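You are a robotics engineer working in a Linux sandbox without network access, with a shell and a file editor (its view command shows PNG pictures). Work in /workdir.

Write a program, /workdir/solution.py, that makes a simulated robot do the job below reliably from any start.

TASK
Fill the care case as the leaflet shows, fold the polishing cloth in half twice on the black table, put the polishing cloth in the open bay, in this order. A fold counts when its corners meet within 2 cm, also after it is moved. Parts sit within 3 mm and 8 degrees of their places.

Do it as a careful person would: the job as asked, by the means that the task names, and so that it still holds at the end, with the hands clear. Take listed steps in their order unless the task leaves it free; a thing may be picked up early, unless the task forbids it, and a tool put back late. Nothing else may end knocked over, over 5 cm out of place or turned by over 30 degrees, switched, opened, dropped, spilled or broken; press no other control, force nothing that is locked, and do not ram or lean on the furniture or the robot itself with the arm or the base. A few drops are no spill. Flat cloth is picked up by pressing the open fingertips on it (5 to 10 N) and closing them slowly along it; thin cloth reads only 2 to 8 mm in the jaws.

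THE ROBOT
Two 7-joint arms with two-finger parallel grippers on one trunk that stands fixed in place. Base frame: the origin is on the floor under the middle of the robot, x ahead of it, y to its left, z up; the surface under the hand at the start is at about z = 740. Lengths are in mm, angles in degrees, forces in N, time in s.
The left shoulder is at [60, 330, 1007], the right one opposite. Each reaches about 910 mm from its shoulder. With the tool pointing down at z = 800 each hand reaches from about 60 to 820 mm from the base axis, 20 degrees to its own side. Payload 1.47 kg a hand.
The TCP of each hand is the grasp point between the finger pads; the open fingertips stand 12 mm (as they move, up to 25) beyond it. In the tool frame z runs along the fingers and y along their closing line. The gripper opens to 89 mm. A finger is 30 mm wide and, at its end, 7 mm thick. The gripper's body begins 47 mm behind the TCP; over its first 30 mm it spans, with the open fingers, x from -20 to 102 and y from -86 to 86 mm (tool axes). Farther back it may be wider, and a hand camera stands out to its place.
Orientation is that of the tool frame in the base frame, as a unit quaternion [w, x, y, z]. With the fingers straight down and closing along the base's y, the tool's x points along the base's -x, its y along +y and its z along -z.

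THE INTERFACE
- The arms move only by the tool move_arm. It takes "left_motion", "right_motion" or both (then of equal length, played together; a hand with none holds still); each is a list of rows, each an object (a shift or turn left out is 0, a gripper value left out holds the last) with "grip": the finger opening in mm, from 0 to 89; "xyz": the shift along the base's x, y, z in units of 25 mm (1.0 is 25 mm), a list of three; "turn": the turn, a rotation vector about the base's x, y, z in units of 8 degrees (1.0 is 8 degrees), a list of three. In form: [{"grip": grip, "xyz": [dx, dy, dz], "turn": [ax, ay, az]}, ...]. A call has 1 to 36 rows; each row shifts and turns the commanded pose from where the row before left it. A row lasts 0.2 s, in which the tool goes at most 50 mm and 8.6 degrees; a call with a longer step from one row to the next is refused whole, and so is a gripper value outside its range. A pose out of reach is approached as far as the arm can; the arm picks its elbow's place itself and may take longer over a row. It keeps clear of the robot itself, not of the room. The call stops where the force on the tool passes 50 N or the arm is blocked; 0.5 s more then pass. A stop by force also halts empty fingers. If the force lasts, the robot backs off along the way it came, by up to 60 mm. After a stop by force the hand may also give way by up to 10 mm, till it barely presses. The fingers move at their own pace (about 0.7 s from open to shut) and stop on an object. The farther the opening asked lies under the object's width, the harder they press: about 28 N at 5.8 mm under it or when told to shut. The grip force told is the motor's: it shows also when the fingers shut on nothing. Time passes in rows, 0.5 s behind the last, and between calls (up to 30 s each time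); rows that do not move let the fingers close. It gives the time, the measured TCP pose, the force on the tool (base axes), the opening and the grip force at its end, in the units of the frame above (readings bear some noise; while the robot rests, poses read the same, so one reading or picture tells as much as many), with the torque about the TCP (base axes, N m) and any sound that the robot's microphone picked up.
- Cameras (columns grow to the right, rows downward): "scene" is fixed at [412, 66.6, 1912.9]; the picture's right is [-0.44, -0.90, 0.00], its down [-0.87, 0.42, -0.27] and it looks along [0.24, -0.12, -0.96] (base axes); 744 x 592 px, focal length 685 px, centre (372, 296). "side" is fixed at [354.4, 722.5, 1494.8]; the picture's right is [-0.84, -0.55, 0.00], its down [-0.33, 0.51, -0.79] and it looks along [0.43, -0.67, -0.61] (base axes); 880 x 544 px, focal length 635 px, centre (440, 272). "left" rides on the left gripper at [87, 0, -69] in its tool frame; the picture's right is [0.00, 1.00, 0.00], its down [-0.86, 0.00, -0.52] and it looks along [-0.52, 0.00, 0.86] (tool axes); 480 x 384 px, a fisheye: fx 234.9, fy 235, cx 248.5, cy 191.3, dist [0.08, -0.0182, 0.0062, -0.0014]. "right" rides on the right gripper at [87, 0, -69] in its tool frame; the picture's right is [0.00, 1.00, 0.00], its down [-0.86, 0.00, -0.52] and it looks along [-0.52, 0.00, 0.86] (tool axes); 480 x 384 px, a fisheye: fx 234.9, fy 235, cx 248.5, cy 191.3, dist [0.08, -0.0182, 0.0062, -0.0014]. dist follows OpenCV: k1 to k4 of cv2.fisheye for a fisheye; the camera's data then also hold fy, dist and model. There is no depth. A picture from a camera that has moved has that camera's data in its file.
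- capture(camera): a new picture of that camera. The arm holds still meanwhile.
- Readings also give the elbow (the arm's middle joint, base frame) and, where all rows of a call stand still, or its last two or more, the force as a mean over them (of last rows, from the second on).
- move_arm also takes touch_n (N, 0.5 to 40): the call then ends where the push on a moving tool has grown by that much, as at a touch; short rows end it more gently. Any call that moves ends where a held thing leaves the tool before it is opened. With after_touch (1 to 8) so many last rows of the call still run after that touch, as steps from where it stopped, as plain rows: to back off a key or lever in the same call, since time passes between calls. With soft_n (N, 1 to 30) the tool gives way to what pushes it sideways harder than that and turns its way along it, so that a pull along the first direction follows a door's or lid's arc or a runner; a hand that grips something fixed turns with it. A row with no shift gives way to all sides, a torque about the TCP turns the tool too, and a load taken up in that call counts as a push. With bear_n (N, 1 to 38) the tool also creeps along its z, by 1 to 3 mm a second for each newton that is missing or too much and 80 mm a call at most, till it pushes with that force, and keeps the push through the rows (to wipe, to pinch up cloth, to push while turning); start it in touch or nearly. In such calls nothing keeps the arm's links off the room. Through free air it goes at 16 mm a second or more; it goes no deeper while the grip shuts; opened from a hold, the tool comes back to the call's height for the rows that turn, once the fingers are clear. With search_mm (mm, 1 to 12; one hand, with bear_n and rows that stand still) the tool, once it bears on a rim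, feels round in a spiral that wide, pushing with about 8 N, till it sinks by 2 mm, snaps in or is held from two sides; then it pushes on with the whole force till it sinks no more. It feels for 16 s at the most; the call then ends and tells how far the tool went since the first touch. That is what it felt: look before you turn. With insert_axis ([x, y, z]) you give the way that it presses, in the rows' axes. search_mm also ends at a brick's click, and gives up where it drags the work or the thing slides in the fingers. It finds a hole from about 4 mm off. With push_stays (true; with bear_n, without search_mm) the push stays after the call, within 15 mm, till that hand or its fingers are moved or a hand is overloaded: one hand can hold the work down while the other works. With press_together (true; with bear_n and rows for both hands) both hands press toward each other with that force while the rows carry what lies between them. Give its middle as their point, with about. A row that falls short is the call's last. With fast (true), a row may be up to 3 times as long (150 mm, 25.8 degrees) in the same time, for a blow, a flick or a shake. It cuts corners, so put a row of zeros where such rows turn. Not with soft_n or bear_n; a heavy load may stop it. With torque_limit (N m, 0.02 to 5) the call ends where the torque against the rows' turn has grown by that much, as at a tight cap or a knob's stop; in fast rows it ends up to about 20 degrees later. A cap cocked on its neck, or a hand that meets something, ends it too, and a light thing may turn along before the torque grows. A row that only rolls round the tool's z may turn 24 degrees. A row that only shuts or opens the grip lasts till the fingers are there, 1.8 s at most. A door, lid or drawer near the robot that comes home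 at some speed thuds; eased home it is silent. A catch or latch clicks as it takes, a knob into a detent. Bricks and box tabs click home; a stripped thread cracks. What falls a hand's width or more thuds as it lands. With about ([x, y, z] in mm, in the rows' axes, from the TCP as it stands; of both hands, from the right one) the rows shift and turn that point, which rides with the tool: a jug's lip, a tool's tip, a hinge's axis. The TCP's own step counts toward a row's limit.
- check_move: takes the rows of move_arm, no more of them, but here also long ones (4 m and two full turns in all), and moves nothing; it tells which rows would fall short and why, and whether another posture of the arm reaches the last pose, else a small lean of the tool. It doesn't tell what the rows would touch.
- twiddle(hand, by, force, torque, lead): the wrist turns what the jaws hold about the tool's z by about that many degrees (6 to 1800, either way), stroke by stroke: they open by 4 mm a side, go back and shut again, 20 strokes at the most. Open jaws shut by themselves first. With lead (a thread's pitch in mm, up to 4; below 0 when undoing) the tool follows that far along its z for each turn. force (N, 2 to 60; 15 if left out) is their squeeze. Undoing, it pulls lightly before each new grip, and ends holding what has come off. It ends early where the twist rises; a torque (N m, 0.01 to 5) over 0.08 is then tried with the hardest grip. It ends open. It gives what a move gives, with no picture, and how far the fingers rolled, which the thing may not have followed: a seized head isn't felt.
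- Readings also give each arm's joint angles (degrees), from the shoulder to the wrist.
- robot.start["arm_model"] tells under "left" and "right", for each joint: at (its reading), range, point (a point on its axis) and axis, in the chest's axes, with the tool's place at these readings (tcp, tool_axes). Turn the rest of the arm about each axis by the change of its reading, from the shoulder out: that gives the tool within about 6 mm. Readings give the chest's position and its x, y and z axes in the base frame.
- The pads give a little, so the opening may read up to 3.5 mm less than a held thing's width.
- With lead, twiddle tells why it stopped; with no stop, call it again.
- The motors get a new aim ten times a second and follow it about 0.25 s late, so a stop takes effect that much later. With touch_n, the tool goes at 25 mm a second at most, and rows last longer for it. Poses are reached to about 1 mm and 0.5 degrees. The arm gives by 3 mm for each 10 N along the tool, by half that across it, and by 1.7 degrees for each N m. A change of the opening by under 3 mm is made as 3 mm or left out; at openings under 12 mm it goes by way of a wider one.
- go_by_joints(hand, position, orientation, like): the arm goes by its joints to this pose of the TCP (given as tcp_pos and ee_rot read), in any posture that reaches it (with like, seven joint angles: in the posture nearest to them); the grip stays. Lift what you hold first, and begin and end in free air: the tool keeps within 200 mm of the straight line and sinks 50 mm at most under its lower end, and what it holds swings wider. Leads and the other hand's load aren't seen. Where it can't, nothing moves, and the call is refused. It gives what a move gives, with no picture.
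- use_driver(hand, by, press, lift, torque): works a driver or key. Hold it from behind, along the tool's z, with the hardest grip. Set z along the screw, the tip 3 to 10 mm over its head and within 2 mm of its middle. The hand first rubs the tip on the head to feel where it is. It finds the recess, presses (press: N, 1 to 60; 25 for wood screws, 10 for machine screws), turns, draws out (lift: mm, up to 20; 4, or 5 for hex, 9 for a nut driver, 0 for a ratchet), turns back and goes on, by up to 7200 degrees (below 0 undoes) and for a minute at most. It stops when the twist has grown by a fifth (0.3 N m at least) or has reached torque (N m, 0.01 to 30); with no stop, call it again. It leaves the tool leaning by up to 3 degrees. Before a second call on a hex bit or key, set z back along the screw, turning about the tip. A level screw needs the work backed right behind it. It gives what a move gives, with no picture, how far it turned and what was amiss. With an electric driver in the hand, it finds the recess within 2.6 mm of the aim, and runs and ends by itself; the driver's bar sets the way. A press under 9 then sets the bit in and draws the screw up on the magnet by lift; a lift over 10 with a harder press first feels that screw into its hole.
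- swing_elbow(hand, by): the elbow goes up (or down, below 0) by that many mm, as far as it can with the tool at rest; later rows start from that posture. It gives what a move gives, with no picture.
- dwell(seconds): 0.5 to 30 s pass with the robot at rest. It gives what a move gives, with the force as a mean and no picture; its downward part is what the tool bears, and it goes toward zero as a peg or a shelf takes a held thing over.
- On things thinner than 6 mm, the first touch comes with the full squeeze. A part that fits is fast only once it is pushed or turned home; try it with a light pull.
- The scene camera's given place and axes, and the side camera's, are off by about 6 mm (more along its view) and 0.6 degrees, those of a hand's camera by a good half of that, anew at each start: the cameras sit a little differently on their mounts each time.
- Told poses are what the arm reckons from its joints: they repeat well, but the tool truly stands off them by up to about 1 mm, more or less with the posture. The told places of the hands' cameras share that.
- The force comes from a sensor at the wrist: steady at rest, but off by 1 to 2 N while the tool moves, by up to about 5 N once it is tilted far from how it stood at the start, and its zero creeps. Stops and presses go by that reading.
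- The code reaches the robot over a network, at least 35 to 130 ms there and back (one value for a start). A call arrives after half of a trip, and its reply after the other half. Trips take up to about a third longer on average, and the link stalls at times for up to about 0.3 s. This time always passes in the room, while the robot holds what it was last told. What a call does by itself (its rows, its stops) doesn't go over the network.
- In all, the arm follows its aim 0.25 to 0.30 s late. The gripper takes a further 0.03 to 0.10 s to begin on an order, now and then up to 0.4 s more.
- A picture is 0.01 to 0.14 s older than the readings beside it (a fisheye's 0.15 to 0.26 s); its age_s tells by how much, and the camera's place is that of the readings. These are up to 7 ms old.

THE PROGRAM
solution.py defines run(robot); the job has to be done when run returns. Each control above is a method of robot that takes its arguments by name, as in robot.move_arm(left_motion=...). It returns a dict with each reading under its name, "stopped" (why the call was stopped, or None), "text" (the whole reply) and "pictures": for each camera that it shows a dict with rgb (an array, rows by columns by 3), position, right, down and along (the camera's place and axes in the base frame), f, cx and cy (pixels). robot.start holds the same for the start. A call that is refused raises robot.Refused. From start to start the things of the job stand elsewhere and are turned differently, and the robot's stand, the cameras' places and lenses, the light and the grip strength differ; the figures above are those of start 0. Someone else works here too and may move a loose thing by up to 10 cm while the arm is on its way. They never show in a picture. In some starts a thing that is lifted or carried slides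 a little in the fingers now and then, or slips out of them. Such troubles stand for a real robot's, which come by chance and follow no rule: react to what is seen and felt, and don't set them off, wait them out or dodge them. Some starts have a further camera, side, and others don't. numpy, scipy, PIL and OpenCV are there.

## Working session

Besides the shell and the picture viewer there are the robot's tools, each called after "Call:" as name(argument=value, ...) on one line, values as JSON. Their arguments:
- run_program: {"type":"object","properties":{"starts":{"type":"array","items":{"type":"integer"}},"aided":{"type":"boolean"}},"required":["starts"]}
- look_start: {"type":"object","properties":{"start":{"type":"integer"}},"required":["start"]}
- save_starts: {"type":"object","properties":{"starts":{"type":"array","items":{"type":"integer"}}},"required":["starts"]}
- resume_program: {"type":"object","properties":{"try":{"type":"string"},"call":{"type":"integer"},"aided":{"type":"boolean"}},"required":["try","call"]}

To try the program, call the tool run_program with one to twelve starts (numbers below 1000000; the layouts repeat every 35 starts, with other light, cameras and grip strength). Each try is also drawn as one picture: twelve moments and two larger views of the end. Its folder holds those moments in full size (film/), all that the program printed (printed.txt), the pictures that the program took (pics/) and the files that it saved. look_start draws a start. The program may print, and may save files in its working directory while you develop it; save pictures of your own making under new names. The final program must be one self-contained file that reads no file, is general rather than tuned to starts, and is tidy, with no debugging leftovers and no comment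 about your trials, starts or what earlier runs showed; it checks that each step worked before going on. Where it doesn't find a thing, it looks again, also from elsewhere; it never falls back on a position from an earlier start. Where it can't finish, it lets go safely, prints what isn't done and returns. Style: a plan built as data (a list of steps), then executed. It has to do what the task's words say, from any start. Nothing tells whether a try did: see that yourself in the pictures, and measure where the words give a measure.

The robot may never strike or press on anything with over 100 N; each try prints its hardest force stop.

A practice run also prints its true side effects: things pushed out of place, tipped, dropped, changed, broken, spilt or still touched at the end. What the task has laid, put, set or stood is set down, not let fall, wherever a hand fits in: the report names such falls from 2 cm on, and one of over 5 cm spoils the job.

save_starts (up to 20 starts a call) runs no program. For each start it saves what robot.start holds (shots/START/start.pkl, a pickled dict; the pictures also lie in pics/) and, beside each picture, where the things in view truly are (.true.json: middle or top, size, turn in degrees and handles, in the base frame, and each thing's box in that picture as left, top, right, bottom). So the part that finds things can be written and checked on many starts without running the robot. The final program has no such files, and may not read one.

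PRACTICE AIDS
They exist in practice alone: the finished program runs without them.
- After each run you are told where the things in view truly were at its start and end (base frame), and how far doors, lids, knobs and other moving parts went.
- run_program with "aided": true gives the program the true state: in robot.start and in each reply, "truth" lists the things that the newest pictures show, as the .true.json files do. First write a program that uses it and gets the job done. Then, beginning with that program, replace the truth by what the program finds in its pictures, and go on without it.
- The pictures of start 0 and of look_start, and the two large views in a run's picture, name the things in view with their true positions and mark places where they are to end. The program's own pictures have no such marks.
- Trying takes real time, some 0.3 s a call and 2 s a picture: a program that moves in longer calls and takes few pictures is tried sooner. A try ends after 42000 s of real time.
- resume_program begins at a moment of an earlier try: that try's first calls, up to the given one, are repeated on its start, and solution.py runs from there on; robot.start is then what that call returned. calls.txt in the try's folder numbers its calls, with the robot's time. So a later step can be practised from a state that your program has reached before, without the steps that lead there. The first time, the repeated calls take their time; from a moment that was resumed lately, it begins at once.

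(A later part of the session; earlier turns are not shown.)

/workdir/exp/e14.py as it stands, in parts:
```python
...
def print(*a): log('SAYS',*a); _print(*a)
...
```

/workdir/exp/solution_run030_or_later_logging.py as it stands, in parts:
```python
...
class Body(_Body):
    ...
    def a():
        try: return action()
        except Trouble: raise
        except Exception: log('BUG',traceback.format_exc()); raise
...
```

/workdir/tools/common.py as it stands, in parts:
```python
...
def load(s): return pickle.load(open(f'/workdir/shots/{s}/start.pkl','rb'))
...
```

```bash
cd /workdir && grep -n "groove brush" runs/033_start99/log.txt | head -12; awk '/MEASURE groove brush/{c++} c>=1' runs/033_start99/log.txt | cut -c1-260 | head -120 | tail -110
```

```text
231:MEASURE groove brush right True [275.0, 226.7, 759.0] tilt 0
237:TOOK groove brush right 0 True 80.0
286:SAYS seat the groove brush: the groove brush does not go into its pocket
295:DID seat the groove brush t433 r541
302:MEASURE groove brush right True [300.6, 280.5, 759.0] tilt 0
309:MEASURE groove brush left True [303.2, 274.6, 753.0] tilt 90
315:TOOK groove brush left 115 False 80.0
324:DID seat the groove brush t483 r591
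328:SAYS seat the groove brush: an arm fell short of its aim
329:DID seat the groove brush t493 r600
333:SAYS seat the groove brush: an arm fell short of its aim
334:DID seat the groove brush t507 r612
  [368.3 r444] lower r [520.6,-400.7,823.4] y-13 l0 F[0.0,0.4,0.3] g80.0 J[-53,16,45,128,-18,41,17] 
  [369.3 r446] trim r [518.1,-401.1,822.6] y-13 l0 F[0.2,0.6,-0.1] g80.0 J[-53,16,45,128,-17,41,17] 
  [370.2 r447] trim r [520.1,-400.5,824.1] y-13 l0 F[0.4,0.6,-0.1] g80.0 J[-53,16,45,128,-18,42,17] 
  [371.9 r449] lower r [520.5,-400.9,804.6] y-13 l0 F[-0.1,0.2,0.8] g80.0 J[-51,19,42,128,-21,39,20] stopped in row 6 (right hand): the force on the tool changed by as much as was asked; the commanded pose now lies on the row's line, as far along as the tool g
  [372.9 r451] sink r [517.8,-400.5,806.8] y-13 l0 F[0.3,0.4,-0.1] g80.0 J[-51,18,43,129,-20,39,19] 
  [374.0 r452] sink r [518.2,-400.4,804.5] y-13 l0 F[0.3,0.0,0.1] g80.0 J[-51,19,42,129,-20,39,19] stopped in row 3 (right hand): the force on the tool changed by as much as was asked; the commanded pose now lies on the row's line, as far along as the tool got
  [375.2 r454] sink r [522.3,-400.6,806.8] y-13 l0 F[-1.3,0.9,0.5] g80.0 J[-50,19,42,128,-20,40,19] 
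  [376.3 r455] sink r [521.9,-400.3,804.7] y-13 l0 F[-0.7,0.2,0.5] g80.0 J[-50,19,42,128,-20,39,20] stopped in row 3 (right hand): the force on the tool changed by as much as was asked; the commanded pose now lies on the row's line, as far along as the tool go
  [377.4 r457] sink r [519.0,-398.8,807.2] y-13 l0 F[0.1,0.0,-0.2] g80.0 J[-51,18,42,129,-20,39,19] 
  [378.5 r459] sink r [520.1,-398.6,804.3] y-13 l0 F[0.1,0.1,0.4] g80.0 J[-50,19,42,128,-20,39,19] stopped in row 3 (right hand): the force on the tool changed by as much as was asked; the commanded pose now lies on the row's line, as far along as the tool got
  [379.7 r460] sink r [518.7,-402.4,807.2] y-13 l0 F[0.4,0.0,0.0] g80.0 J[-51,18,42,129,-20,39,19] 
  [380.8 r462] sink r [518.9,-402.2,804.6] y-13 l0 F[-0.1,0.5,1.1] g80.0 J[-50,19,42,129,-20,39,19] stopped in row 3 (right hand): the force on the tool changed by as much as was asked; the commanded pose now lies on the row's line, as far along as the tool go
  [381.9 r463] sink r [522.0,-399.2,807.1] y-13 l0 F[-0.1,0.0,-0.1] g80.0 J[-50,19,42,128,-20,40,19] 
  [383.0 r465] sink r [522.3,-399.1,804.2] y-13 l0 F[0.1,-0.1,0.3] g80.0 J[-50,19,41,128,-20,39,20] stopped in row 3 (right hand): the force on the tool changed by as much as was asked; the commanded pose now lies on the row's line, as far along as the tool go
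  [384.3 r467] sink r [521.0,-402.7,806.9] y-13 l0 F[0.3,0.1,-0.2] g80.0 J[-50,19,42,128,-20,40,19] 
  [385.5 r468] sink r [521.6,-402.6,804.1] y-13 l0 F[0.0,0.4,0.9] g80.0 J[-50,19,41,128,-20,39,19] stopped in row 3 (right hand): the force on the tool changed by as much as was asked; the commanded pose now lies on the row's line, as far along as the tool got
  [386.6 r470] sink r [517.8,-398.7,806.7] y-13 l0 F[1.9,-0.9,-0.3] g80.0 J[-50,18,42,129,-19,39,19] 
  [387.8 r472] sink r [517.8,-397.9,804.0] y-13 l0 F[0.9,0.0,0.7] g80.0 J[-50,18,41,129,-20,39,19] stopped in row 3 (right hand): the force on the tool changed by as much as was asked; the commanded pose now lies on the row's line, as far along as the tool got
  [388.9 r474] sink r [516.9,-401.8,807.3] y-13 l0 F[0.9,0.5,-0.1] g80.0 J[-50,18,42,129,-19,39,18] 
  [390.1 r476] sink r [517.0,-401.9,804.0] y-13 l0 F[0.3,0.3,1.0] g80.0 J[-50,18,41,129,-19,39,18] stopped in row 3 (right hand): the force on the tool changed by as much as was asked; the commanded pose now lies on the row's line, as far along as the tool got
  [391.2 r478] sink r [522.4,-399.4,806.8] y-13 l0 F[-2.8,0.2,0.9] g80.0 J[-49,19,41,128,-20,40,19] 
  [392.3 r480] sink r [522.8,-398.8,804.1] y-13 l0 F[-2.5,1.2,1.2] g80.0 J[-48,19,40,128,-20,40,19] stopped in row 3 (right hand): the force on the tool changed by as much as was asked; the commanded pose now lies on the row's line, as far along as the tool go
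  [393.5 r482] sink r [522.3,-402.8,806.6] y-13 l0 F[-2.2,2.0,0.9] g80.0 J[-49,19,41,128,-19,40,18] 
  [394.6 r483] sink r [522.4,-403.4,803.8] y-13 l0 F[-0.8,0.8,0.1] g80.0 J[-49,19,40,128,-20,40,18] stopped in row 3 (right hand): the force on the tool changed by as much as was asked; the commanded pose now lies on the row's line, as far along as the tool go
  [395.8 r485] sink r [517.4,-400.2,807.4] y-13 l0 F[3.7,-0.6,-1.0] g80.0 J[-50,17,41,129,-18,38,18] 
  [397.0 r487] sink r [516.9,-399.9,803.6] y-13 l0 F[2.5,0.6,0.5] g80.0 J[-49,18,40,130,-19,38,18] stopped in row 3 (right hand): the force on the tool changed by as much as was asked; the commanded pose now lies on the row's line, as far along as the tool got
  [398.4 r489] sink r [522.2,-401.1,806.4] y-13 l1 F[-4.4,1.4,1.5] g80.0 J[-49,19,40,127,-19,40,18] 
  [399.5 r491] sink r [523.6,-400.7,803.8] y-13 l0 F[-1.4,0.8,1.7] g80.0 J[-48,19,40,127,-19,40,18] stopped in row 3 (right hand): the force on the tool changed by as much as was asked; the commanded pose now lies on the row's line, as far along as the tool go
  [400.6 r493] sink r [520.9,-398.0,806.9] y-13 l0 F[-0.6,-2.1,-0.6] g80.0 J[-48,18,40,128,-19,39,19] 
  [401.8 r494] sink r [520.8,-398.0,803.8] y-13 l0 F[-1.4,-1.6,0.8] g80.0 J[-48,18,40,128,-19,39,19] stopped in row 3 (right hand): the force on the tool changed by as much as was asked; the commanded pose now lies on the row's line, as far along as the tool g
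  [403.0 r496] sink r [519.4,-402.7,807.5] y-13 l0 F[0.2,3.0,0.2] g80.0 J[-49,18,40,129,-18,39,17] 
  [404.1 r498] sink r [519.8,-402.9,803.4] y-13 l0 F[1.4,2.3,0.6] g80.0 J[-48,18,39,129,-19,38,18] stopped in row 3 (right hand): the force on the tool changed by as much as was asked; the commanded pose now lies on the row's line, as far along as the tool got
  [405.3 r500] sink r [519.1,-397.8,807.6] y-13 l0 F[1.8,-2.2,-0.3] g80.0 J[-48,17,40,129,-18,39,18] 
  [406.4 r502] sink r [519.3,-397.9,803.5] y-13 l0 F[1.1,-2.7,-0.1] g80.0 J[-48,18,39,129,-19,38,19] stopped in row 3 (right hand): the force on the tool changed by as much as was asked; the commanded pose now lies on the row's line, as far along as the tool g
  [407.6 r504] sink r [517.5,-402.3,807.2] y-13 l0 F[2.4,2.1,-1.3] g80.0 J[-49,17,40,129,-18,38,17] 
  [408.8 r506] sink r [517.6,-402.3,803.4] y-13 l0 F[1.7,2.2,0.8] g80.0 J[-48,18,39,129,-18,38,17] stopped in row 3 (right hand): the force on the tool changed by as much as was asked; the commanded pose now lies on the row's line, as far along as the tool got
  [410.1 r508] sink r [522.8,-398.9,806.9] y-13 l0 F[-0.6,-1.5,0.0] g80.0 J[-47,18,39,128,-18,39,18] 
  [411.2 r510] sink r [522.5,-398.9,803.4] y-13 l0 F[-0.9,-2.3,0.5] g80.0 J[-47,19,38,128,-19,39,18] stopped in row 3 (right hand): the force on the tool changed by as much as was asked; the commanded pose now lies on the row's line, as far along as the tool g
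  [412.4 r512] sink r [521.6,-403.8,807.0] y-13 l0 F[0.9,2.4,-0.1] g80.0 J[-48,18,39,128,-18,39,17] 
  [413.6 r514] sink r [521.3,-403.7,803.3] y-13 l0 F[1.6,2.8,0.2] g80.0 J[-47,18,38,128,-18,38,17] stopped in row 3 (right hand): the force on the tool changed by as much as was asked; the commanded pose now lies on the row's line, as far along as the tool got
  [415.0 r516] sink r [516.7,-399.1,807.9] y-13 l1 F[3.2,-1.4,-0.2] g80.0 J[-47,16,39,130,-17,38,17] 
  [416.2 r518] sink r [516.8,-398.8,803.3] y-13 l0 F[2.8,-1.0,-0.7] g80.0 J[-47,17,38,130,-18,38,18] stopped in row 3 (right hand): the force on the tool changed by as much as was asked; the commanded pose now lies on the row's line, as far along as the tool g
  [417.4 r521] sink r [514.7,-401.2,807.0] y-13 l0 F[2.4,0.3,-0.9] g80.0 J[-48,16,39,130,-17,38,16] 
  [418.5 r523] sink r [514.5,-401.6,803.0] y-13 l0 F[0.3,0.4,1.0] g80.0 J[-47,17,38,130,-17,38,17] stopped in row 3 (right hand): the force on the tool changed by as much as was asked; the commanded pose now lies on the row's line, as far along as the tool got
SINK 13.6
SAYS seat the groove brush: the groove brush does not go into its pocket
  [424.1 r530] put_aside r [280.4,221.5,948.7] y-13 l0 F[0.0,0.3,0.2] g80.0 J[-68,-41,117,85,37,77,60] 
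  [426.6 r533] lower r [280.7,221.1,801.0] y-13 l0 F[-0.2,-0.1,0.0] g80.0 J[-70,-51,125,94,46,61,54] 
  [427.6 r534] trim r [280.1,220.0,801.9] y-13 l0 F[-0.2,0.6,0.3] g80.0 J[-70,-50,125,94,46,60,54] 
  [429.1 r536] lower r [280.5,219.7,787.8] y-13 l0 F[-0.1,0.2,1.0] g80.0 J[-70,-52,126,95,48,59,54] stopped in row 5 (right hand): the force on the tool changed by as much as was asked; the commanded pose now lies on the row's line, as far along as the tool go
  [430.1 r537] release r [280.5,219.7,787.8] y-13 l0 F[0.1,0.6,0.4] g88.8 J[-70,-52,126,95,48,59,54] 
  [431.3 r539] release r [279.5,220.5,832.0] y-13 l0 F[-0.5,0.0,0.6] g88.8 J[-68,-48,122,94,45,64,55] 
  [432.0 r539] let_go r [280.2,219.5,831.9] y-13 l0 F[-0.1,0.1,0.6] g88.8 J[-68,-48,122,94,45,64,55] 
  [433.4 r541] rise r [280.0,219.8,889.9] y-13 l0 F[0.1,0.3,0.4] g88.8 J[-67,-44,118,91,41,70,57] 
DID seat the groove brush t433 r541
  [435.2 r543] rise r [280.6,219.9,924.6] y-13 l0 F[0.0,0.3,0.5] g88.8 J[-67,-42,117,88,38,74,59] 
  [439.5 r546] park r [329.7,-571.3,980.7] y-30 l0 F[0.0,0.5,0.6] g88.8 J[-36,-22,-5,136,-2,65,-10] 
  [444.3 r551] fly r [280.5,218.9,835.6] y-53 l0 F[0.0,0.3,0.7] g88.8 J[-66,-51,118,93,48,66,93] 
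  pic 40 right measure
  [447.8 r554] fly r [281.4,219.0,836.0] y27 l0 F[-0.1,0.2,0.2] g88.8 J[-73,-43,131,94,36,60,20] 
  pic 41 right measure
MEASURE groove brush right True [300.6, 280.5, 759.0] tilt 0
  [450.6 r559] rise r [281.2,218.2,926.5] y27 l0 F[-0.5,0.1,0.7] g88.8 J[-71,-37,125,88,32,71,22] 
  [455.2 r562] park r [330.5,-572.2,982.2] y-30 l0 F[0.0,0.4,0.4] g88.8 J[-127,77,122,129,-58,105,41] 
  [462.0 r567] fly l [303.6,279.6,833.4] y67 l9 F[-0.4,0.1,0.2] g88.8 J[-15,-27,29,163,16,52,66] 
  pic 42 left measure
  [465.4 r571] fly l [304.5,279.8,833.6] y-13 l9 F[0.0,0.3,-0.2] g88.8 J[0,-24,13,162,7,51,-7] 
  pic 43 left measure
MEASURE groove brush left True [303.2, 274.6, 753.0] tilt 90
  [467.8 r574] fly l [306.6,273.7,790.4] y-15 l25 F[-0.1,0.3,-0.3] g88.8 J[-2,-1,16,150,0,56,-1] 
  [468.7 r575] trim l [306.5,273.7,790.4] y-15 l25 F[0.1,0.5,-0.4] g88.8 J[-2,-1,16,150,-1,56,-2] 
  [469.7 r576] trim l [307.5,273.0,791.6] y-15 l25 F[-0.3,0.3,0.1] g88.8 J[-2,-1,16,150,0,56,-2] 
  [471.4 r578] take l [307.2,273.6,763.7] y-15 l25 F[0.0,0.6,0.0] g88.8 J[-2,4,16,151,-2,50,0] 
  [472.9 r579] take l [307.2,273.5,764.1] y-15 l25 F[-0.2,0.7,0.4] g80.0 J[-2,4,16,151,-2,50,0] 
TOOK groove brush left 115 False 80.0
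  [474.3 r581] carry l [307.5,273.2,788.8] y-16 l25 F[0.2,0.3,-0.4] g80.0 J[-2,-1,16,150,-1,55,-2] 
  [476.6 r584] carry l [303.9,281.8,788.8] y23 l25 F[-0.2,0.4,-0.4] g80.0 J[-7,-4,10,154,14,53,15] 
  [477.4 r585] lower l [304.1,281.9,784.0] y23 l25 F[-0.5,0.4,-0.3] g80.0 J[-7,-3,10,154,14,52,15] 
  [478.4 r586] trim l [303.6,280.9,783.8] y24 l25 F[-0.4,0.3,-0.5] g80.0 J[-7,-2,10,154,15,52,16] 
  [479.3 r587] trim l [303.9,281.8,782.5] y23 l25 F[-0.2,0.3,-0.2] g80.0 J[-7,-2,10,154,14,52,16] 
  [481.0 r589] lower l [303.6,282.0,763.7] y23 l25 F[-0.4,0.7,0.7] g80.0 J[-7,1,10,154,14,48,15] stopped in row 5 (left hand): the force on the tool changed by as much as was asked; the commanded pose now lies on the row's line, as far along as the tool got
  [482.0 r590] release l [303.6,281.9,763.6] y23 l25 F[-0.2,0.4,0.2] g88.8 J[-7,1,10,154,14,48,15] 
  [483.3 r591] release l [303.2,281.7,818.1] y23 l25 F[-0.2,0.4,0.3] g88.8 J[-7,-9,10,153,14,59,16] 
DID seat the groove brush t483 r591
  [485.5 r594] rise l [303.4,281.9,922.0] y24 l25 F[0.1,0.6,-0.1] g88.8 J[-7,-22,8,145,13,80,18] 
  [487.9 r595] park l [329.7,570.7,979.8] y30 l0 F[0.1,-0.5,-0.2] g88.8 J[-24,-22,-16,136,-7,66,-6] 
  [493.2 r600] fly r [287.5,231.1,886.5] y-55 l43 F[-0.1,-1.0,0.7] g88.8 J[-44,-42,114,121,3,15,137] right hand out of reach, approached as far as the arm can: row 18 (row 18: the arm would meet the other arm; short by 21.0 mm and 1.0 degrees)
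SAYS seat the groove brush: an arm fell short of its aim
DID seat the groove brush t493 r600
  [495.7 r603] rise r [287.0,229.9,917.1] y-55 l43 F[-0.3,-0.4,0.9] g88.8 J[-41,-40,110,120,2,18,136] 
  [500.1 r606] park r [329.8,-570.9,978.4] y-30 l0 F[-0.1,-0.3,0.1] g88.8 J[11,-32,-45,135,-23,70,9] 
  [506.6 r612] fly r [285.6,228.5,888.4] y-55 l43 F[0.0,-1.0,0.7] g88.8 J[-43,-42,113,121,2,15,138] right hand out of reach, approached as far as the arm can: row 18 (row 18: the arm would meet the other arm; short by 22.0 mm and 1.0 degrees)
SAYS seat the groove brush: an arm fell short of its aim
DID seat the groove brush t507 r612
  [509.1 r614] rise r [286.0,229.0,917.3] y-55 l44 F[-0.2,-0.9,0.8] g88.8 J[-40,-40,110,120,2,18,136] 
  [513.4 r618] park r [330.5,-570.6,979.0] y-30 l0 F[0.2,0.2,0.6] g88.8 J[12,-32,-46,135,-23,70,9] 
  [519.3 r623] fly r [285.2,234.2,885.6] y-55 l44 F[-0.7,-0.8,0.8] g88.8 J[-44,-42,114,120,-1,16,141] right hand out of reach, approached as far as the arm can: row 18 (row 18: the arm would meet the other arm; short by 16.0 mm and 1.0 degrees)
SAYS seat the groove brush: an arm fell short of its aim
DID seat the groove brush t519 r623
  [521.0 r625] rise r [285.5,234.2,919.0] y-55 l44 F[-0.2,-0.9,0.7] g88.8 J[-42,-39,111,119,-2,19,139] 
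  [525.4 r629] park r [329.9,-569.7,980.0] y-30 l0 F[-0.2,0.5,0.6] g88.8 J[14,-33,-47,135,-25,71,10] 
  [532.0 r635] fly r [285.9,227.6,888.5] y-55 l43 F[0.2,-0.4,0.9] g88.8 J[-43,-42,113,121,2,15,138] right hand out of reach, approached as far as the arm can: row 18 (row 18: the arm would meet the other arm; short by 24.0 mm and 1.0 degrees)
SAYS seat the groove brush: an arm fell short of its aim
DID seat the groove brush t532 r635
  [534.5 r637] rise r [286.1,227.0,917.5] y-55 l44 F[0.1,-0.3,0.6] g88.8 J[-40,-40,109,121,2,18,137] 
  [538.8 r641] park r [330.6,-570.4,978.8] y-30 l0 F[0.6,-0.1,0.7] g88.8 J[11,-32,-45,135,-23,70,9] 
  [544.6 r646] fly r [286.0,227.1,885.6] y-55 l43 F[0.0,-0.4,0.4] g88.8 J[-43,-42,113,121,3,15,138] right hand out of reach, approached as far as the arm can: row 18 (row 18: the arm would meet the other arm; short by 24.0 mm and 1.0 degrees)
SAYS seat the groove brush: an arm fell short of its aim
DID seat the groove brush t545 r646
  [546.4 r648] rise r [285.5,227.3,918.7] y-55 l43 F[-0.1,-0.5,0.8] g88.8 J[-40,-40,109,121,2,18,136] 
```

```bash
cd /workdir && cat src/b_body.py
```

```text
# ---------------------------------------------------------------- the robot

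ROW_TIME = 0.2
MOST_ROWS = 36
WRIST_BACK, WRIST_OUT = 247.0, 76.0
ARM_FOLDED, ARM_SPAN = 220.0, 634.0
ROLL_RANGE = 150.0
CAMERA_AT = np.array([87.0, 0.0, -69.0])
STAND_FRONT = 160.0
USUAL_POSTURE = [10.0, -10.0, -10.0, 125.0, 0.0, 65.0, 0.0]


def hand_boxes(gap):
    """The gripper, its camera and the wrist as boxes in the tool frame: lower and upper corners."""
    tip, inner, link = tip_length(gap), gap / 2, 53.0 + 0.4 * gap
    jaw = [[(-15, inner, tip - 8), (15, inner + 7, tip)],
           [(-15, inner, tip - 42), (15, inner + 13, tip - 8)],
           [(-14, inner, -42), (14, (inner + 21 + link) / 2, tip - 42)],
           [(-14, inner, -75), (14, link, -42)]]
    mirrored = [[(a[0], -b[1], a[2]), (b[0], -a[1], b[2])] for a, b in jaw]
    return np.array(jaw + mirrored + [[(-24, -50, -70), (24, 50, -45)], [(-36, -50, -150), (36, 50, -70)],
                                      [(-56, -17, -125), (-32, 17, -78)], [(70, -16, -102), (111, 16, -62)],
                                      [(36, -10, -135), (90, 10, -85)], [(-46, -46, -300), (46, 46, -150)]], float)


def hand_points(pose, gap):
    """Points all over the hand at this pose."""
    boxes = hand_boxes(gap)
    shares = np.array(list(itertools.product([0.0, 0.5, 1.0], repeat=3)))
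    return pose.pos + (boxes[:, :1] + shares * (boxes[:, 1:] - boxes[:, :1])).reshape(-1, 3) @ pose.axes.T


def hand_clearance(pose, gap, points):
    """How near the hand at this pose comes to any of these points."""
    local = (points - pose.pos) @ pose.axes
    local = local[np.abs(local[:, :2]).max(1) < 150.0]
    boxes = hand_boxes(gap)[:, :, None]
    beyond = np.maximum(boxes[:, 0] - local, local - boxes[:, 1])
    return float((np.linalg.norm(np.maximum(beyond, 0.0), axis=-1) + np.minimum(beyond.max(-1), 0.0)).min(initial=40.0))


class Body:
    """Both arms and the cameras. It keeps track of the commanded poses, as rows are relative."""

    def __init__(self, robot):
        self.robot = robot
        self.now = robot.start
        chest = np.array(self.now["chest position"])
        self.shoulder = {h: chest + robot.start["arm_model"][h]["point"][0] for h in HANDS}
        self.mount = {h: np.zeros(6) for h in HANDS}
        self.aim = {}
        for hand in HANDS:
            roll = SIDE[hand] * self.now[hand + "_joint angles"][6]
            self.aim[hand] = self.measured(hand, self.outward(hand, self.now[hand + "_tcp_pos"]) + roll)

    def measured(self, hand, yaw_near=None):
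        w, x, y, z = self.now[hand + "_ee_rot"]
        yaw_near = self.aim[hand].yaw if yaw_near is None else yaw_near
        return Pose.of(self.now[hand + "_tcp_pos"], Rotation.from_quat([x, y, z, w]), yaw_near)

    def gap(self, hand):
        return self.now[hand + "_finger_gap"]

    @property
    def slipped(self):
        return "left the tool" in (self.now["stopped"] or "")

    def force(self, hand):
        return np.array(self.now[hand + "_force"])

    def outward(self, hand, xy):
        """The bearing from the shoulder to a place; the wrist rolls about equally far to both sides of it."""
        return bearing(np.asarray(xy)[:2] - self.shoulder[hand][:2])

    def stretch(self, hand, pose):
        """How far the wrist is from the shoulder at this pose."""
        finger = pose.axes[:, 2]
        span = pose.pos - WRIST_BACK * finger - self.shoulder[hand]
        along = span @ finger
        return float(np.hypot(along, norm(span - along * finger) - WRIST_OUT))

    def spans(self, hand, pose, spare=0.0):
        return ARM_FOLDED + spare <= self.stretch(hand, pose) <= ARM_SPAN - spare

    def reaches(self, hand, pose):
        """Whether the arm gets there without a joint at its end and without its wrist bending over backward."""
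        out = self.outward(hand, pose.pos)
        most_lean = max(12.0, (norm((pose.pos - self.shoulder[hand])[:2]) - 480.0) / 5.0)
        wrist = pose.pos - WRIST_BACK * pose.axes[:, 2]
        return (abs(pose.yaw - out) <= ROLL_RANGE and pose.lean @ heading(out) <= most_lean
                and SIDE[hand] * wrist[1] > -240.0 and self.spans(hand, pose))

    def _least_lean(self, hand, pose_at):
        poses = (pose_at(lean) for lean in sorted(range(-30, 50), key=abs))
        return next((pose for pose in poses if self.spans(hand, pose, 4.0)), None) or pose_at(40.0)

    def reaching(self, hand, tip, yaw, gap=0.0, lean=(0.0, 0.0)):
        """The pose that brings the fingertips to a place, leaning outward or inward no more than it must."""
        out = heading(self.outward(hand, tip))
        return self._least_lean(hand, lambda more: Pose.by_tip(tip, yaw, lean + more * out, gap))

    def lifted(self, hand, pose, by):
        """The pose with its fingertips higher, leaning further only where the arm is too short for that."""
        if self.spans(hand, pose.raised(by)):
            return pose.raised(by)
        return self.reaching(hand, pose.tip() + [0.0, 0.0, by], pose.yaw, lean=pose.lean)

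    def apart(self, poses, gap=40.0):
        """Whether both hands and forearms have room at these poses."""
        wrists = {h: (p.pos - WRIST_BACK * p.axes[:, 2])[:2] for h, p in poses.items()}
        for hand in HANDS:
            forearm = np.linspace(self.shoulder[hand][:2], wrists[hand] - WRIST_OUT * heading(
                self.outward(hand, wrists[hand])), 30)
            if np.linalg.norm(forearm - wrists[OTHER[hand]], axis=1).min() < 172.0:
                return False
        return hand_clearance(poses["left"], gap, hand_points(poses["right"], gap)) > 8.0

    def could(self, paths):
        """Whether the robot itself reckons that the arms get through these poses from where they stand."""
        reply = self.robot.check_move(**{h + "_motion": [self._row(a, b, None) for a, b in zip([self.aim[h]] + p, p)]
                                         for h, p in paths.items()})
        return "fall short" not in reply["text"]

    def look(self, camera):
        view = View(self.robot.capture(camera=camera)["pictures"][camera])
        return view.remounted(self.mount[camera]) if camera in HANDS else view

    def send(self, rows, **options):
        self.now = self.robot.move_arm(**{hand + "_motion": r for hand, r in rows.items()}, **options)
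        return self.now["stopped"]

    def set_grip(self, hands, openings, **options):
        """Work the fingers through a list of openings, one to a row, while the arms stand."""
        hands = [hands] if isinstance(hands, str) else hands
        return self.send({h: [{"grip": float(g)} for g in np.atleast_1d(openings)] for h in hands}, **options)

    def _spaced(self, paths, speed):
        """Cut paths of equally many poses into rows, with a soft start and a soft end."""
        turn_rate = max(speed, 240.0) / 240.0 * 7.8
        legs = [max(max(norm(b.pos - a.pos) / (speed * ROW_TIME), 1e-3,
                        np.hypot(b.yaw - a.yaw, norm(b.lean - a.lean)) / turn_rate)
                    for a, b in pairs) for pairs in zip(*(itertools.pairwise(p) for p in paths.values()))]
        marks = np.concatenate([[0.0], np.cumsum(legs)])
        soft_in, soft_out = ([0.5], [0.5, 0.15]) if speed > 80.0 else ([], [])
        steps = soft_in + [1.0] * max(int(np.ceil(marks[-1] - sum(soft_in + soft_out))), int(speed <= 80.0)) + soft_out
        places = np.interp(np.cumsum(steps) / sum(steps) * marks[-1], marks, np.arange(len(marks)))
        whole = np.minimum(places.astype(int), len(legs) - 1)
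        return {hand: [path[0]] + [path[i].toward(path[i + 1], place - i) for i, place in zip(whole, places)]
                for hand, path in paths.items()}

    def move(self, paths, speed=240.0, grip=None, rest=0, **options):
        """Take one or both hands through their poses. Returns whether a touch ended the move."""
        paths = {h: [self.aim[h]] + (p if isinstance(p, list) else [p]) for h, p in paths.items()}
        poses = {h: p[1:] + [p[-1]] * rest for h, p in self._spaced(paths, speed).items()}
        count = len(next(iter(poses.values())))
        return any(self._play({h: p[first:first + MOST_ROWS] for h, p in poses.items()}, [grip] * MOST_ROWS,
                              **options, **({"fast": True} if speed > 240.0 else {}))
                   for first in range(0, count, MOST_ROWS))

    def press(self, poses, grips, force):
        """Play one pose and one opening to a row while the fingertips bear on what is under them."""
        self._play({h: [self.aim[h]] * 4 + [q.shifted(self.aim[h].pos - p[0].pos) for q in p] for h, p in poses.items()},
                   [grips[0]] * 4 + list(grips), bear_n=force)

    def work(self, poses, grips):
        """Play one pose and one opening to a row."""
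        self._play(poses, list(grips))

    def _play(self, poses, grips, **options):
        stopped = self.send({h: [self._row(a, b, g) for a, b, g in zip([self.aim[h]] + p, p, grips)]
                             for h, p in poses.items()}, **options)
        touched = "as was asked" in (stopped or "")
        short = "out of reach" in self.now["text"] and max(self._off(h, p[-1]) for h, p in poses.items()) > 6.0
        for hand, path in poses.items():
            begin, end = self.aim[hand], path[-1]
            actual = self.measured(hand, min(path, key=lambda pose: self._off(hand, pose)).yaw)
            if touched:
                line = end.pos - begin.pos
                self.aim[hand] = begin.toward(end, (actual.pos - begin.pos) @ line / max(line @ line, 1e-6))
            elif stopped or short:
                self.aim[hand] = actual
            elif "bear_n" in options:
                finger = end.axes[:, 2]
                self.aim[hand] = end.shifted(((actual.pos - end.pos) @ finger + 0.3 * options["bear_n"]) * finger)
            else:
                free = norm(self.force(hand)) < 3.0
                self.aim[hand] = actual if free and self._off(hand, end) > 3.5 else end
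        if short or (stopped and not touched):
            raise Trouble(stopped or "an arm fell short of its aim")
        return touched

    def _off(self, hand, pose):
        actual = self.measured(hand)
        return max(norm(actual.pos - pose.pos), 2.0 * np.degrees((actual.rot * pose.rot.inv()).magnitude()))

    @staticmethod
    def _row(a, b, grip):
        row = {"xyz": ((b.pos - a.pos) / 25.0).tolist(),
               "turn": ((b.rot * a.rot.inv()).as_rotvec(degrees=True) / 8.0).tolist()}
        return row if grip is None else {**row, "grip": float(grip)}

    def trim(self, hand, pose, within=0.6):
        """Take out what is left between the measured pose and the wanted one, unless something holds the hand back."""
        for _ in range(2):
            if self._off(hand, pose) < within or (self._off(hand, pose) > 3.0 and norm(self.force(hand)) > 4.0):
                break
            self.send({hand: [self._row(self.measured(hand), pose, None), {}]})
        self.aim[hand] = pose

    def rise(self, hands, height):
        """Lift the fingertips straight up to a height, where they are below it."""
        lifts = {h: height - self.aim[h].tip()[2] for h in hands}
        if max(lifts.values()) > 1.0:
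            self.move({h: self.lifted(h, self.aim[h], max(by, 0.0)) for h, by in lifts.items()})

    def park(self, hands=HANDS):
        """Take the hands out to the sides, where they hide nothing, with the arms in their usual posture."""
        rests = {h: Pose(np.array([330.0, SIDE[h] * 570.0, 980.0]), SIDE[h] * 30.0) for h in hands}
        away = {h: p for h, p in rests.items() if self._off(h, p) > 5.0}
        if away:
            self.rise(away, 900.0)
            self.move(away)
        for hand in filter(self.is_wound, hands):
            self.unwind(hand, rests[hand])

    def is_wound(self, hand):
        """Whether the arm has drifted far from its usual posture."""
        joints = self.now[hand + "_joint angles"]
        return joints[5] < 10.0 or abs(joints[2]) > 40.0 or abs(joints[4]) > 25.0

    def unwind(self, hand, pose):
        """Go to a pose by the joints, into the usual posture."""
        x, y, z, w = pose.rot.as_quat()
        try:
            self.now = self.robot.go_by_joints(hand=hand, position=pose.pos.tolist(), orientation=[w, x, y, z],
                                               like=USUAL_POSTURE)
        except self.robot.Refused:
            return
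        self.aim[hand] = self.measured(hand, pose.yaw)

    def viewpoint(self, hand, target, distance, yaw=None):
        """A pose from which the hand's camera has the target midway between the fingertips and the picture's top."""
        out = self.outward(hand, target)
        sight = np.array([-np.sin(np.radians(15.0)), 0.0, np.cos(np.radians(15.0))])
        yaw, plumb = (out, 15.0) if yaw is None else (yaw, 0.0)

        def pose_at(lean):
            pose = Pose(np.asarray(target, float), yaw, (plumb + lean) * heading(out))
            return pose.shifted(-pose.axes @ (distance * sight + CAMERA_AT))

        return self._least_lean(hand, pose_at)

    def look_from(self, hand, pose):
        self.rise([hand], min(pose.tip()[2], 880.0))
        self.move({hand: pose}, grip=OPEN, rest=int(self._off(hand, pose) > 5.0))
        return self.look(hand)
```

```bash
cd /workdir && sed -n 222,243p runs/033_start99/log.txt | cut -c1-200; python3 - <<'E'
import pickle,glob,numpy as np
for f in sorted(glob.glob('runs/033_start99/obs/*.pkl')):
    o=pickle.load(open(f,'rb'))
    for t in o['truth']:
        if 'brush' in t['name']: print(f[-7:],o['file'],o['tag'],{k:v for k,v in t.items() if k not in('name','box','handles')})
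E
```

```text
  [338.2 r409] press_on r [501.3,-475.9,842.2] y-13 l0 F[0.0,0.2,0.3] g0.0 J[-123,-50,95,124,57,66,-44] 
PRESS 0.0 lean 0
DID seat the putty pot t338 r409
  [340.3 r412] rise r [501.6,-475.6,924.0] y-13 l0 F[0.0,0.3,0.3] g0.0 J[-119,-47,84,119,49,75,-40] 
  [342.3 r413] park r [330.5,-569.2,979.4] y-30 l0 F[0.0,0.3,0.3] g0.0 J[-115,-48,57,133,40,80,-47] 
  [350.0 r421] fly r [272.6,226.4,834.7] y-37 l0 F[0.2,-0.1,0.7] g88.8 J[38,39,39,94,-28,57,123] 
  pic 37 right measure
  [353.4 r424] fly r [272.1,226.6,834.9] y43 l0 F[0.0,0.3,0.3] g88.8 J[29,45,52,93,-39,61,49] 
  pic 38 right measure
MEASURE groove brush right True [275.0, 226.7, 759.0] tilt 0
  [355.5 r427] fly r [273.9,227.0,804.6] y41 l0 F[0.4,0.5,0.0] g88.8 J[30,47,49,94,-41,58,52] 
  [356.4 r428] trim r [274.6,226.4,804.4] y41 l0 F[0.0,0.2,0.2] g88.8 J[30,48,49,93,-41,59,52] 
  [357.4 r429] trim r [275.5,227.0,803.4] y41 l0 F[-0.1,0.1,0.3] g88.8 J[30,48,49,94,-41,58,52] 
  [359.0 r430] take r [275.3,227.0,781.0] y41 l0 F[0.0,0.2,0.0] g88.8 J[31,50,49,94,-44,56,53] 
  [360.5 r432] take r [275.1,227.0,781.0] y41 l0 F[0.0,0.3,0.3] g80.0 J[31,50,48,94,-44,56,53] 
TOOK groove brush right 0 True 80.0
  [361.9 r434] carry r [275.6,226.7,806.1] y41 l0 F[0.4,0.2,0.1] g80.0 J[30,48,50,94,-42,59,52] 
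  [367.0 r442] carry r [520.2,-400.9,868.6] y-13 l0 F[-0.4,0.3,-0.3] g80.0 J[-57,10,49,126,-10,47,12] 
  pic 39 right insert
  [368.3 r444] lower r [520.6,-400.7,823.4] y-13 l0 F[0.0,0.4,0.3] g80.0 J[-53,16,45,128,-18,41,17] 
  [369.3 r446] trim r [518.1,-401.1,822.6] y-13 l0 F[0.2,0.6,-0.1] g80.0 J[-53,16,45,128,-17,41,17] 
  [370.2 r447] trim r [520.1,-400.5,824.1] y-13 l0 F[0.4,0.6,-0.1] g80.0 J[-53,16,45,128,-18,42,17] 
001.pkl 003_scene.png overlook {'centre': [276.0, 227.0, 759.0], 'size': [80.0, 26.0, 38.0], 'yaw': 131.0, 'tilt': 0, 'foot_top_z': [740.0, 778.0]}
002.pkl 005_right.png overviews {'centre': [276.0, 227.0, 759.0], 'size': [80.0, 26.0, 38.0], 'yaw': 131.0, 'tilt': 0, 'foot_top_z': [740.0, 778.0]}
003.pkl 008_right.png find_case {'centre': [276.0, 227.0, 759.0], 'size': [80.0, 26.0, 38.0], 'yaw': 131.0, 'tilt': 0, 'foot_top_z': [740.0, 778.0]}
004.pkl 010_right.png find_case {'centre': [276.0, 227.0, 759.0], 'size': [80.0, 26.0, 38.0], 'yaw': 131.0, 'tilt': 0, 'foot_top_z': [740.0, 778.0]}
005.pkl 013_right.png find_case {'centre': [276.0, 227.0, 759.0], 'size': [80.0, 26.0, 38.0], 'yaw': 131.0, 'tilt': 0, 'foot_top_z': [740.0, 778.0]}
006.pkl 015_right.png find_case {'centre': [276.0, 227.0, 759.0], 'size': [80.0, 26.0, 38.0], 'yaw': 131.0, 'tilt': 0, 'foot_top_z': [740.0, 778.0]}
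007.pkl 019_scene.png overlook {'centre': [276.0, 227.0, 759.0], 'size': [80.0, 26.0, 38.0], 'yaw': 131.0, 'tilt': 0, 'foot_top_z': [740.0, 778.0]}
008.pkl 021_left.png views_of_table {'centre': [276.0, 227.0, 759.0], 'size': [80.0, 26.0, 38.0], 'yaw': 131.0, 'tilt': 0, 'foot_top_z': [740.0, 778.0]}
009.pkl 024_left.png views_of_table {'centre': [276.0, 227.0, 759.0], 'size': [80.0, 26.0, 38.0], 'yaw': 131.0, 'tilt': 0, 'foot_top_z': [740.0, 778.0]}
010.pkl 026_left.png measure {'centre': [276.0, 227.0, 759.0], 'size': [80.0, 26.0, 38.0], 'yaw': 131.0, 'tilt': 0, 'foot_top_z': [740.0, 778.0]}
011.pkl 029_left.png measure {'centre': [276.0, 227.0, 759.0], 'size': [80.0, 26.0, 38.0], 'yaw': 131.0, 'tilt': 0, 'foot_top_z': [740.0, 778.0]}
012.pkl 050_right.png measure {'centre': [276.0, 227.0, 759.0], 'size': [80.0, 26.0, 38.0], 'yaw': 131.0, 'tilt': 0, 'foot_top_z': [740.0, 778.0]}
013.pkl 053_right.png measure {'centre': [276.0, 227.0, 759.0], 'size': [80.0, 26.0, 38.0], 'yaw': 131.0, 'tilt': 0, 'foot_top_z': [740.0, 778.0]}
014.pkl 063_right.png insert {'centre': [276.0, 227.0, 759.0], 'size': [80.0, 26.0, 38.0], 'yaw': 131.0, 'tilt': 0, 'foot_top_z': [740.0, 778.0]}
015.pkl 073_right.png check_case {'centre': [276.0, 227.0, 759.0], 'size': [80.0, 26.0, 38.0], 'yaw': 131.0, 'tilt': 0, 'foot_top_z': [740.0, 778.0]}
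016.pkl 079_left.png measure {'centre': [276.0, 227.0, 759.0], 'size': [80.0, 26.0, 38.0], 'yaw': 131.0, 'tilt': 0, 'foot_top_z': [740.0, 778.0]}
017.pkl 082_left.png measure {'centre': [276.0, 227.0, 759.0], 'size': [80.0, 26.0, 38.0], 'yaw': 131.0, 'tilt': 0, 'foot_top_z': [740.0, 778.0]}
018.pkl 100_right.png measure {'centre': [276.0, 227.0, 759.0], 'size': [80.0, 26.0, 38.0], 'yaw': 131.0, 'tilt': 0, 'foot_top_z': [740.0, 778.0]}
019.pkl 103_right.png measure {'centre': [276.0, 227.0, 759.0], 'size': [80.0, 26.0, 38.0], 'yaw': 131.0, 'tilt': 0, 'foot_top_z': [740.0, 778.0]}
020.pkl 111_right.png insert {'centre': [276.0, 227.0, 759.0], 'size': [80.0, 26.0, 38.0], 'yaw': 131.0, 'tilt': 0, 'foot_top_z': [740.0, 778.0]}
021.pkl 120_right.png check_case {'centre': [276.0, 227.0, 759.0], 'size': [80.0, 26.0, 38.0], 'yaw': 131.0, 'tilt': 0, 'foot_top_z': [740.0, 778.0]}
022.pkl 127_right.png measure {'centre': [276.0, 227.0, 759.0], 'size': [80.0, 26.0, 38.0], 'yaw': 131.0, 'tilt': 0, 'foot_top_z': [740.0, 778.0]}
023.pkl 129_right.png measure {'centre': [276.0, 227.0, 759.0], 'size': [80.0, 26.0, 38.0], 'yaw': 131.0, 'tilt': 0, 'foot_top_z': [740.0, 778.0]}
024.pkl 138_right.png insert {'centre': [276.0, 227.0, 759.0], 'size': [80.0, 26.0, 38.0], 'yaw': 131.0, 'tilt': 0, 'foot_top_z': [740.0, 778.0]}
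025.pkl 146_right.png check_case {'centre': [276.0, 227.0, 759.0], 'size': [80.0, 26.0, 38.0], 'yaw': 131.0, 'tilt': 0, 'foot_top_z': [740.0, 778.0]}
026.pkl 152_left.png measure {'centre': [276.0, 227.0, 759.0], 'size': [80.0, 26.0, 38.0], 'yaw': 131.0, 'tilt': 0, 'foot_top_z': [740.0, 778.0]}
027.pkl 154_left.png measure {'centre': [276.0, 227.0, 759.0], 'size': [80.0, 26.0, 38.0], 'yaw': 131.0, 'tilt': 0, 'foot_top_z': [740.0, 778.0]}
028.pkl 170_left.png views_of_table {'centre': [276.0, 227.0, 759.0], 'size': [80.0, 26.0, 38.0], 'yaw': 131.0, 'tilt': 0, 'foot_top_z': [740.0, 778.0]}
029.pkl 173_right.png measure {'centre': [276.0, 227.0, 759.0], 'size': [80.0, 26.0, 38.0], 'yaw': 131.0, 'tilt': 0, 'foot_top_z': [740.0, 778.0]}
030.pkl 176_right.png measure {'centre': [276.0, 227.0, 759.0], 'size': [80.0, 26.0, 38.0], 'yaw': 131.0, 'tilt': 0, 'foot_top_z': [740.0, 778.0]}
031.pkl 185_right.png insert {'centre': [276.0, 227.0, 759.0], 'size': [80.0, 26.0, 38.0], 'yaw': 131.0, 'tilt': 0, 'foot_top_z': [740.0, 778.0]}
032.pkl 194_right.png check_case {'centre': [276.0, 227.0, 759.0], 'size': [80.0, 26.0, 38.0], 'yaw': 131.0, 'tilt': 0, 'foot_top_z': [740.0, 778.0]}
033.pkl 202_right.png measure {'centre': [276.0, 227.0, 759.0], 'size': [80.0, 26.0, 38.0], 'yaw': 131.0, 'tilt': 0, 'foot_top_z': [740.0, 778.0]}
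034.pkl 205_right.png measure {'centre': [276.0, 227.0, 759.0], 'size': [80.0, 26.0, 38.0], 'yaw': 131.0, 'tilt': 0, 'foot_top_z': [740.0, 778.0]}
035.pkl 213_right.png insert {'centre': [276.0, 227.0, 759.0], 'size': [80.0, 26.0, 38.0], 'yaw': 131.0, 'tilt': 0, 'foot_top_z': [740.0, 778.0]}
036.pkl 219_right.png check_case {'centre': [276.0, 227.0, 759.0], 'size': [80.0, 26.0, 38.0], 'yaw': 131.0, 'tilt': 0, 'foot_top_z': [740.0, 778.0]}
037.pkl 228_right.png measure {'centre': [276.0, 227.0, 759.0], 'size': [80.0, 26.0, 38.0], 'yaw': 131.0, 'tilt': 0, 'foot_top_z': [740.0, 778.0]}
038.pkl 230_right.png measure {'centre': [276.0, 227.0, 759.0], 'size': [80.0, 26.0, 38.0], 'yaw': 131.0, 'tilt': 0, 'foot_top_z': [740.0, 778.0]}
039.pkl 239_right.png insert {'centre': [520.0, -401.0, 838.0], 'size': [80.0, 26.0, 38.0], 'yaw': 76.0, 'tilt': 0, 'foot_top_z': [819.0, 857.0]}
040.pkl 298_right.png measure {'centre': [302.0, 280.0, 759.0], 'size': [80.0, 26.0, 38.0], 'yaw': 77.0, 'tilt': 0, 'foot_top_z': [740.0, 778.0]}
041.pkl 300_right.png measure {'centre': [302.0, 280.0, 759.0], 'size': [80.0, 26.0, 38.0], 'yaw': 77.0, 'tilt': 0, 'foot_top_z': [740.0, 778.0]}
042.pkl 306_left.png measure {'centre': [302.0, 280.0, 759.0], 'size': [80.0, 26.0, 38.0], 'yaw': 77.0, 'tilt': 0, 'foot_top_z': [740.0, 778.0]}
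043.pkl 308_left.png measure {'centre': [302.0, 280.0, 759.0], 'size': [80.0, 26.0, 38.0], 'yaw': 77.0, 'tilt': 0, 'foot_top_z': [740.0, 778.0]}
```

```bash
cd /workdir && grep -E "^(SEEN|CHOSE|SAYS|FETCH|SMOOTHED|CASE|  PULL|PULL)" runs/033_start29/log.txt | cut -c1-170 | head -150 | awk 'NR<=12 || NR>60' | head -90
```

```text
CASE [455.7, -385.7] -103.8 near 195.9 left 522.0
SEEN 1 [27, 229, 137, 224] whole [27, 229, 137, 224] D -8 0.24 pic 41 t441 r524
CHOSE ['l:[374, 60] c0.0+ l0', 'r:[432, -104] c0.0+ l0']
SEEN 1 [54, 242, 139, 211] whole [54, 242, 149, 208] D 24 0.27 pic 42 t485 r777
CHOSE ['l:[468, 33] c0.0- l0', 'r:[541, -66] c0.0- l0', 'left']
SEEN 1 [177, 298, 119, 148] whole [177, 298, 113, 148] D -29 0.26 pic 43 t551 r1045
CHOSE ['l:[415, 168] c0.0+ l0', 'r:[260, -33] c0.0+ l0']
SEEN 1 [216, 357, 226, 109] whole [206, 357, 226, 117] D -16 0.45 pic 44 t591 r1180
CHOSE ['l:[568, 156] c0.0- l0', 'r:[398, 0] c0.0- l0']
SAYS spread the cloth: the fingers closed without the cloth
SEEN 1 [217, 366, 233, 101] whole [217, 366, 233, 101] D -23 0.46 pic 46 t619 r1257
CHOSE ['l:[534, 132] c0.0- l0', 'r:[391, 7] c0.0- l0', 'left']
SEEN 1 [299, 287, 254, 276] whole [301, 293, 254, 276] D -3 0.86 pic 66 t1243 r2781
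SMOOTHED patience 2
PULL [[-136, 129], [-147, -156]]
SEEN 1 [302, 270, 301, 282] whole [304, 287, 308, 294] D -6 0.91 pic 67 t1264 r2810
SMOOTHED patience 2
PULL [[98, 76], [-151, -169]]
SEEN 1 [302, 286, 291, 267] whole [302, 286, 291, 267] D -29 0.9 pic 68 t1286 r2836
PULL [[159, 102], [144, -175]]
SEEN 1 [310, 295, 309, 267] whole [310, 295, 309, 267] D -8 0.95 pic 69 t1307 r2863
SMOOTHED patience 2
PULL [[127, 61], [-148, -175]]
SEEN 1 [292, 287, 293, 271] whole [292, 287, 293, 271] D -19 0.9 pic 70 t1329 r2896
PULL [[-153, 100], [-162, -176]]
SEEN 1 [309, 288, 307, 282] whole [309, 288, 307, 282] D -2 0.97 pic 71 t1350 r2925
SMOOTHED patience 2
PULL [[147, 98], [138, -180]]
SEEN 1 [310, 296, 299, 285] whole [310, 296, 309, 291] D -10 0.98 pic 72 t1370 r2950
SMOOTHED patience 2
PULL [[-139, 97], [138, -179]]
SEEN 1 [311, 296, 300, 285] whole [311, 296, 309, 291] D -9 0.98 pic 73 t1391 r2975
SMOOTHED patience 1
PULL [[-139, 96], [139, -180]]
SEEN 1 [308, 296, 301, 286] whole [308, 296, 310, 292] D -6 0.98 pic 74 t1413 r3002
SMOOTHED patience 0
CHOSE ['l:[559, 109] c0.0+ l0', 'r:[550, -154] c0.0+ l0']
SEEN 1 [277, 299, 267, 277] whole [277, 299, 267, 277] D 7 0.86 pic 75 t1458 r3120
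PULL [[135, 145], [137, -153]]
SEEN 1 [285, 290, 271, 280] whole [294, 295, 275, 291] D -7 0.88 pic 76 t1479 r3154
SMOOTHED patience 2
PULL [[-136, 134], [-141, -152]]
SEEN 1 [280, 271, 289, 292] whole [289, 277, 300, 296] D -9 0.89 pic 77 t1500 r3182
SMOOTHED patience 2
PULL [[154, 115], [157, -156]]
SEEN 1 [283, 273, 302, 276] whole [293, 287, 307, 276] D 23 0.89 pic 78 t1521 r3211
SMOOTHED patience 1
PULL [[-136, 136], [-135, -141]]
SEEN 1 [305, 260, 295, 291] whole [305, 265, 312, 296] D 18 0.92 pic 79 t1543 r3243
SMOOTHED patience 2
PULL [[106, 83], [-146, -158]]
SEEN 1 [268, 285, 285, 280] whole [278, 287, 285, 280] D -14 0.86 pic 80 t1564 r3276
PULL [[158, 138], [160, -157]]
SEEN 1 [283, 284, 302, 268] whole [283, 287, 310, 268] D 26 0.89 pic 81 t1585 r3309
SMOOTHED patience 2
PULL [[-138, 140], [-130, -137]]
SEEN 1 [307, 276, 295, 289] whole [305, 284, 306, 294] D 0 0.93 pic 82 t1608 r3354
SMOOTHED patience 2
PULL [[109, 93], [-138, -158]]
SEEN 1 [292, 285, 298, 279] whole [292, 285, 298, 279] D -22 0.9 pic 83 t1628 r3387
PULL [[162, 121], [156, -157]]
SEEN 1 [311, 298, 301, 271] whole [311, 298, 301, 271] D -11 0.95 pic 84 t1649 r3421
SMOOTHED patience 2
PULL [[-130, 116], [-140, -161]]
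SEEN 1 [302, 291, 306, 278] whole [302, 291, 306, 278] D -7 0.95 pic 85 t1670 r3453
SMOOTHED patience 2
PULL [[170, 107], [155, -170]]
SEEN 1 [309, 298, 294, 282] whole [309, 298, 294, 282] D -3 0.96 pic 86 t1691 r3488
SMOOTHED patience 1
PULL [[-129, 112], [-144, -163]]
SEEN 1 [306, 293, 293, 292] whole [306, 293, 293, 292] D -1 0.96 pic 87 t1713 r3522
SMOOTHED patience 2
PULL [[168, 93], [156, -184]]
SEEN 1 [311, 296, 294, 284] whole [311, 296, 294, 284] D 3 0.97 pic 88 t1734 r3556
SMOOTHED patience 1
PULL [[-127, 103], [-143, -172]]
SEEN 1 [308, 296, 295, 290] whole [308, 296, 295, 290] D 2 0.97 pic 89 t1754 r3587
SMOOTHED patience 0
CHOSE ['l:[331, 111] c0.5+ l0', 'r:[585, 73] c0.0+ l0']
SEEN 1 [228, 293, 208, 318] whole [228, 293, 208, 318] D 30 0.74 pic 90 t1799 r3707
PULL [[-190, 176], [-211, -120]]
SEEN 1 [229, 296, 206, 312] whole [229, 296, 206, 312] D 30 0.73 pic 91 t1820 r3739
SMOOTHED patience 1
PULL [[56, 124], [20, -163]]
SEEN 1 [230, 299, 206, 312] whole [230, 311, 206, 312] D 18 0.74 pic 92 t1842 r3773
SMOOTHED patience 2
PULL [[-197, 168], [-214, -124]]
SEEN 1 [231, 298, 205, 316] whole [230, 310, 205, 323] D 23 0.74 pic 93 t1863 r3803
SMOOTHED patience 1
PULL [[50, 120], [19, -156]]
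```

```bash
cd /workdir && grep -E "^CASE" runs/033_start99/log.txt; python3 - <<'E'
import pickle,glob,numpy as np,cv2
o=pickle.load(open('runs/033_start99/obs/039.pkl','rb'))
for t in o['truth']: print({k:v for k,v in t.items() if k in('name','centre','yaw','tilt')})
print(o['room'])
ims=[]
for k in (70,71,72,74,75,77,85,89):
    o=pickle.load(open(f'runs/033_start29/obs/{k:03d}.pkl','rb'))
    im=cv2.imread('runs/033_start29/pics/'+o['file'])[20:330,70:430]
    im=cv2.resize(im,None,fx=1.3,fy=1.3,interpolation=cv2.INTER_CUBIC)
    cv2.putText(im,str(k),(5,20),0,0.7,(255,255,255),2); ims.append(im)
    for t in o['truth']:
        if 'cloth' in t['name']: print(k,np.round(t['own_corners']).astype(int).tolist())
cv2.imwrite('view/a.png',np.vstack([np.hstack(ims[:4]),np.hstack(ims[4:])]))
E
```

```text
CASE [455.6, -385.1] -103.3 near 190.1 left 531.2
{'name': 'care case', 'centre': [455.0, -385.0, 760.0], 'yaw': -103.0, 'tilt': 0}
{'name': 'groove wash bottle', 'centre': [599.0, -347.0, 797.0], 'yaw': -138.0, 'tilt': 0}
{'name': 'stylus drops vial', 'centre': [538.0, -323.0, 778.0], 'yaw': -167.0, 'tilt': 0}
{'name': 'bubble level', 'centre': [583.0, -415.0, 764.0], 'yaw': -17.0, 'tilt': 0}
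{'name': 'singles adapter', 'centre': [567.0, -484.0, 767.0], 'yaw': -162.0, 'tilt': 0}
{'name': 'tip putty pot', 'centre': [502.0, -476.0, 768.0], 'yaw': -175.0, 'tilt': 0}
{'name': 'groove brush', 'centre': [520.0, -401.0, 838.0], 'yaw': 76.0, 'tilt': 0}
{'name': 'polishing cloth', 'centre': [374.0, -26.0, 761.0]}
{'name': 'black table', 'yaw': -90.0}
{'name': 'open bay', 'yaw': -103.0}
{'name': 'care kit leaflet', 'centre': [757.0, -151.0, 873.0], 'yaw': -91.0, 'tilt': 0}
{'near': np.float64(190.09181700321892), 'left': np.float64(531.208410083942), 'case': (array([ 454.97003041, -385.55063213]), np.float64(-103.3411626542503))}
70 [[585, -156, 743], [592, 135, 743], [299, 121, 741], [301, -149, 758]]
71 [[572, -162, 745], [579, 127, 747], [269, 130, 742], [277, -152, 757]]
72 [[587, -169, 744], [594, 128, 748], [283, 128, 742], [290, -149, 757]]
74 [[588, -170, 744], [594, 126, 747], [284, 128, 742], [290, -149, 757]]
75 [[554, -119, 741], [570, 148, 741], [278, 165, 741], [296, -116, 757]]
77 [[588, -132, 741], [585, 117, 742], [286, 145, 741], [296, -135, 756]]
85 [[588, -155, 745], [593, 136, 750], [291, 136, 741], [297, -141, 756]]
89 [[577, -184, 744], [601, 109, 751], [294, 133, 741], [285, -145, 755]]
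```

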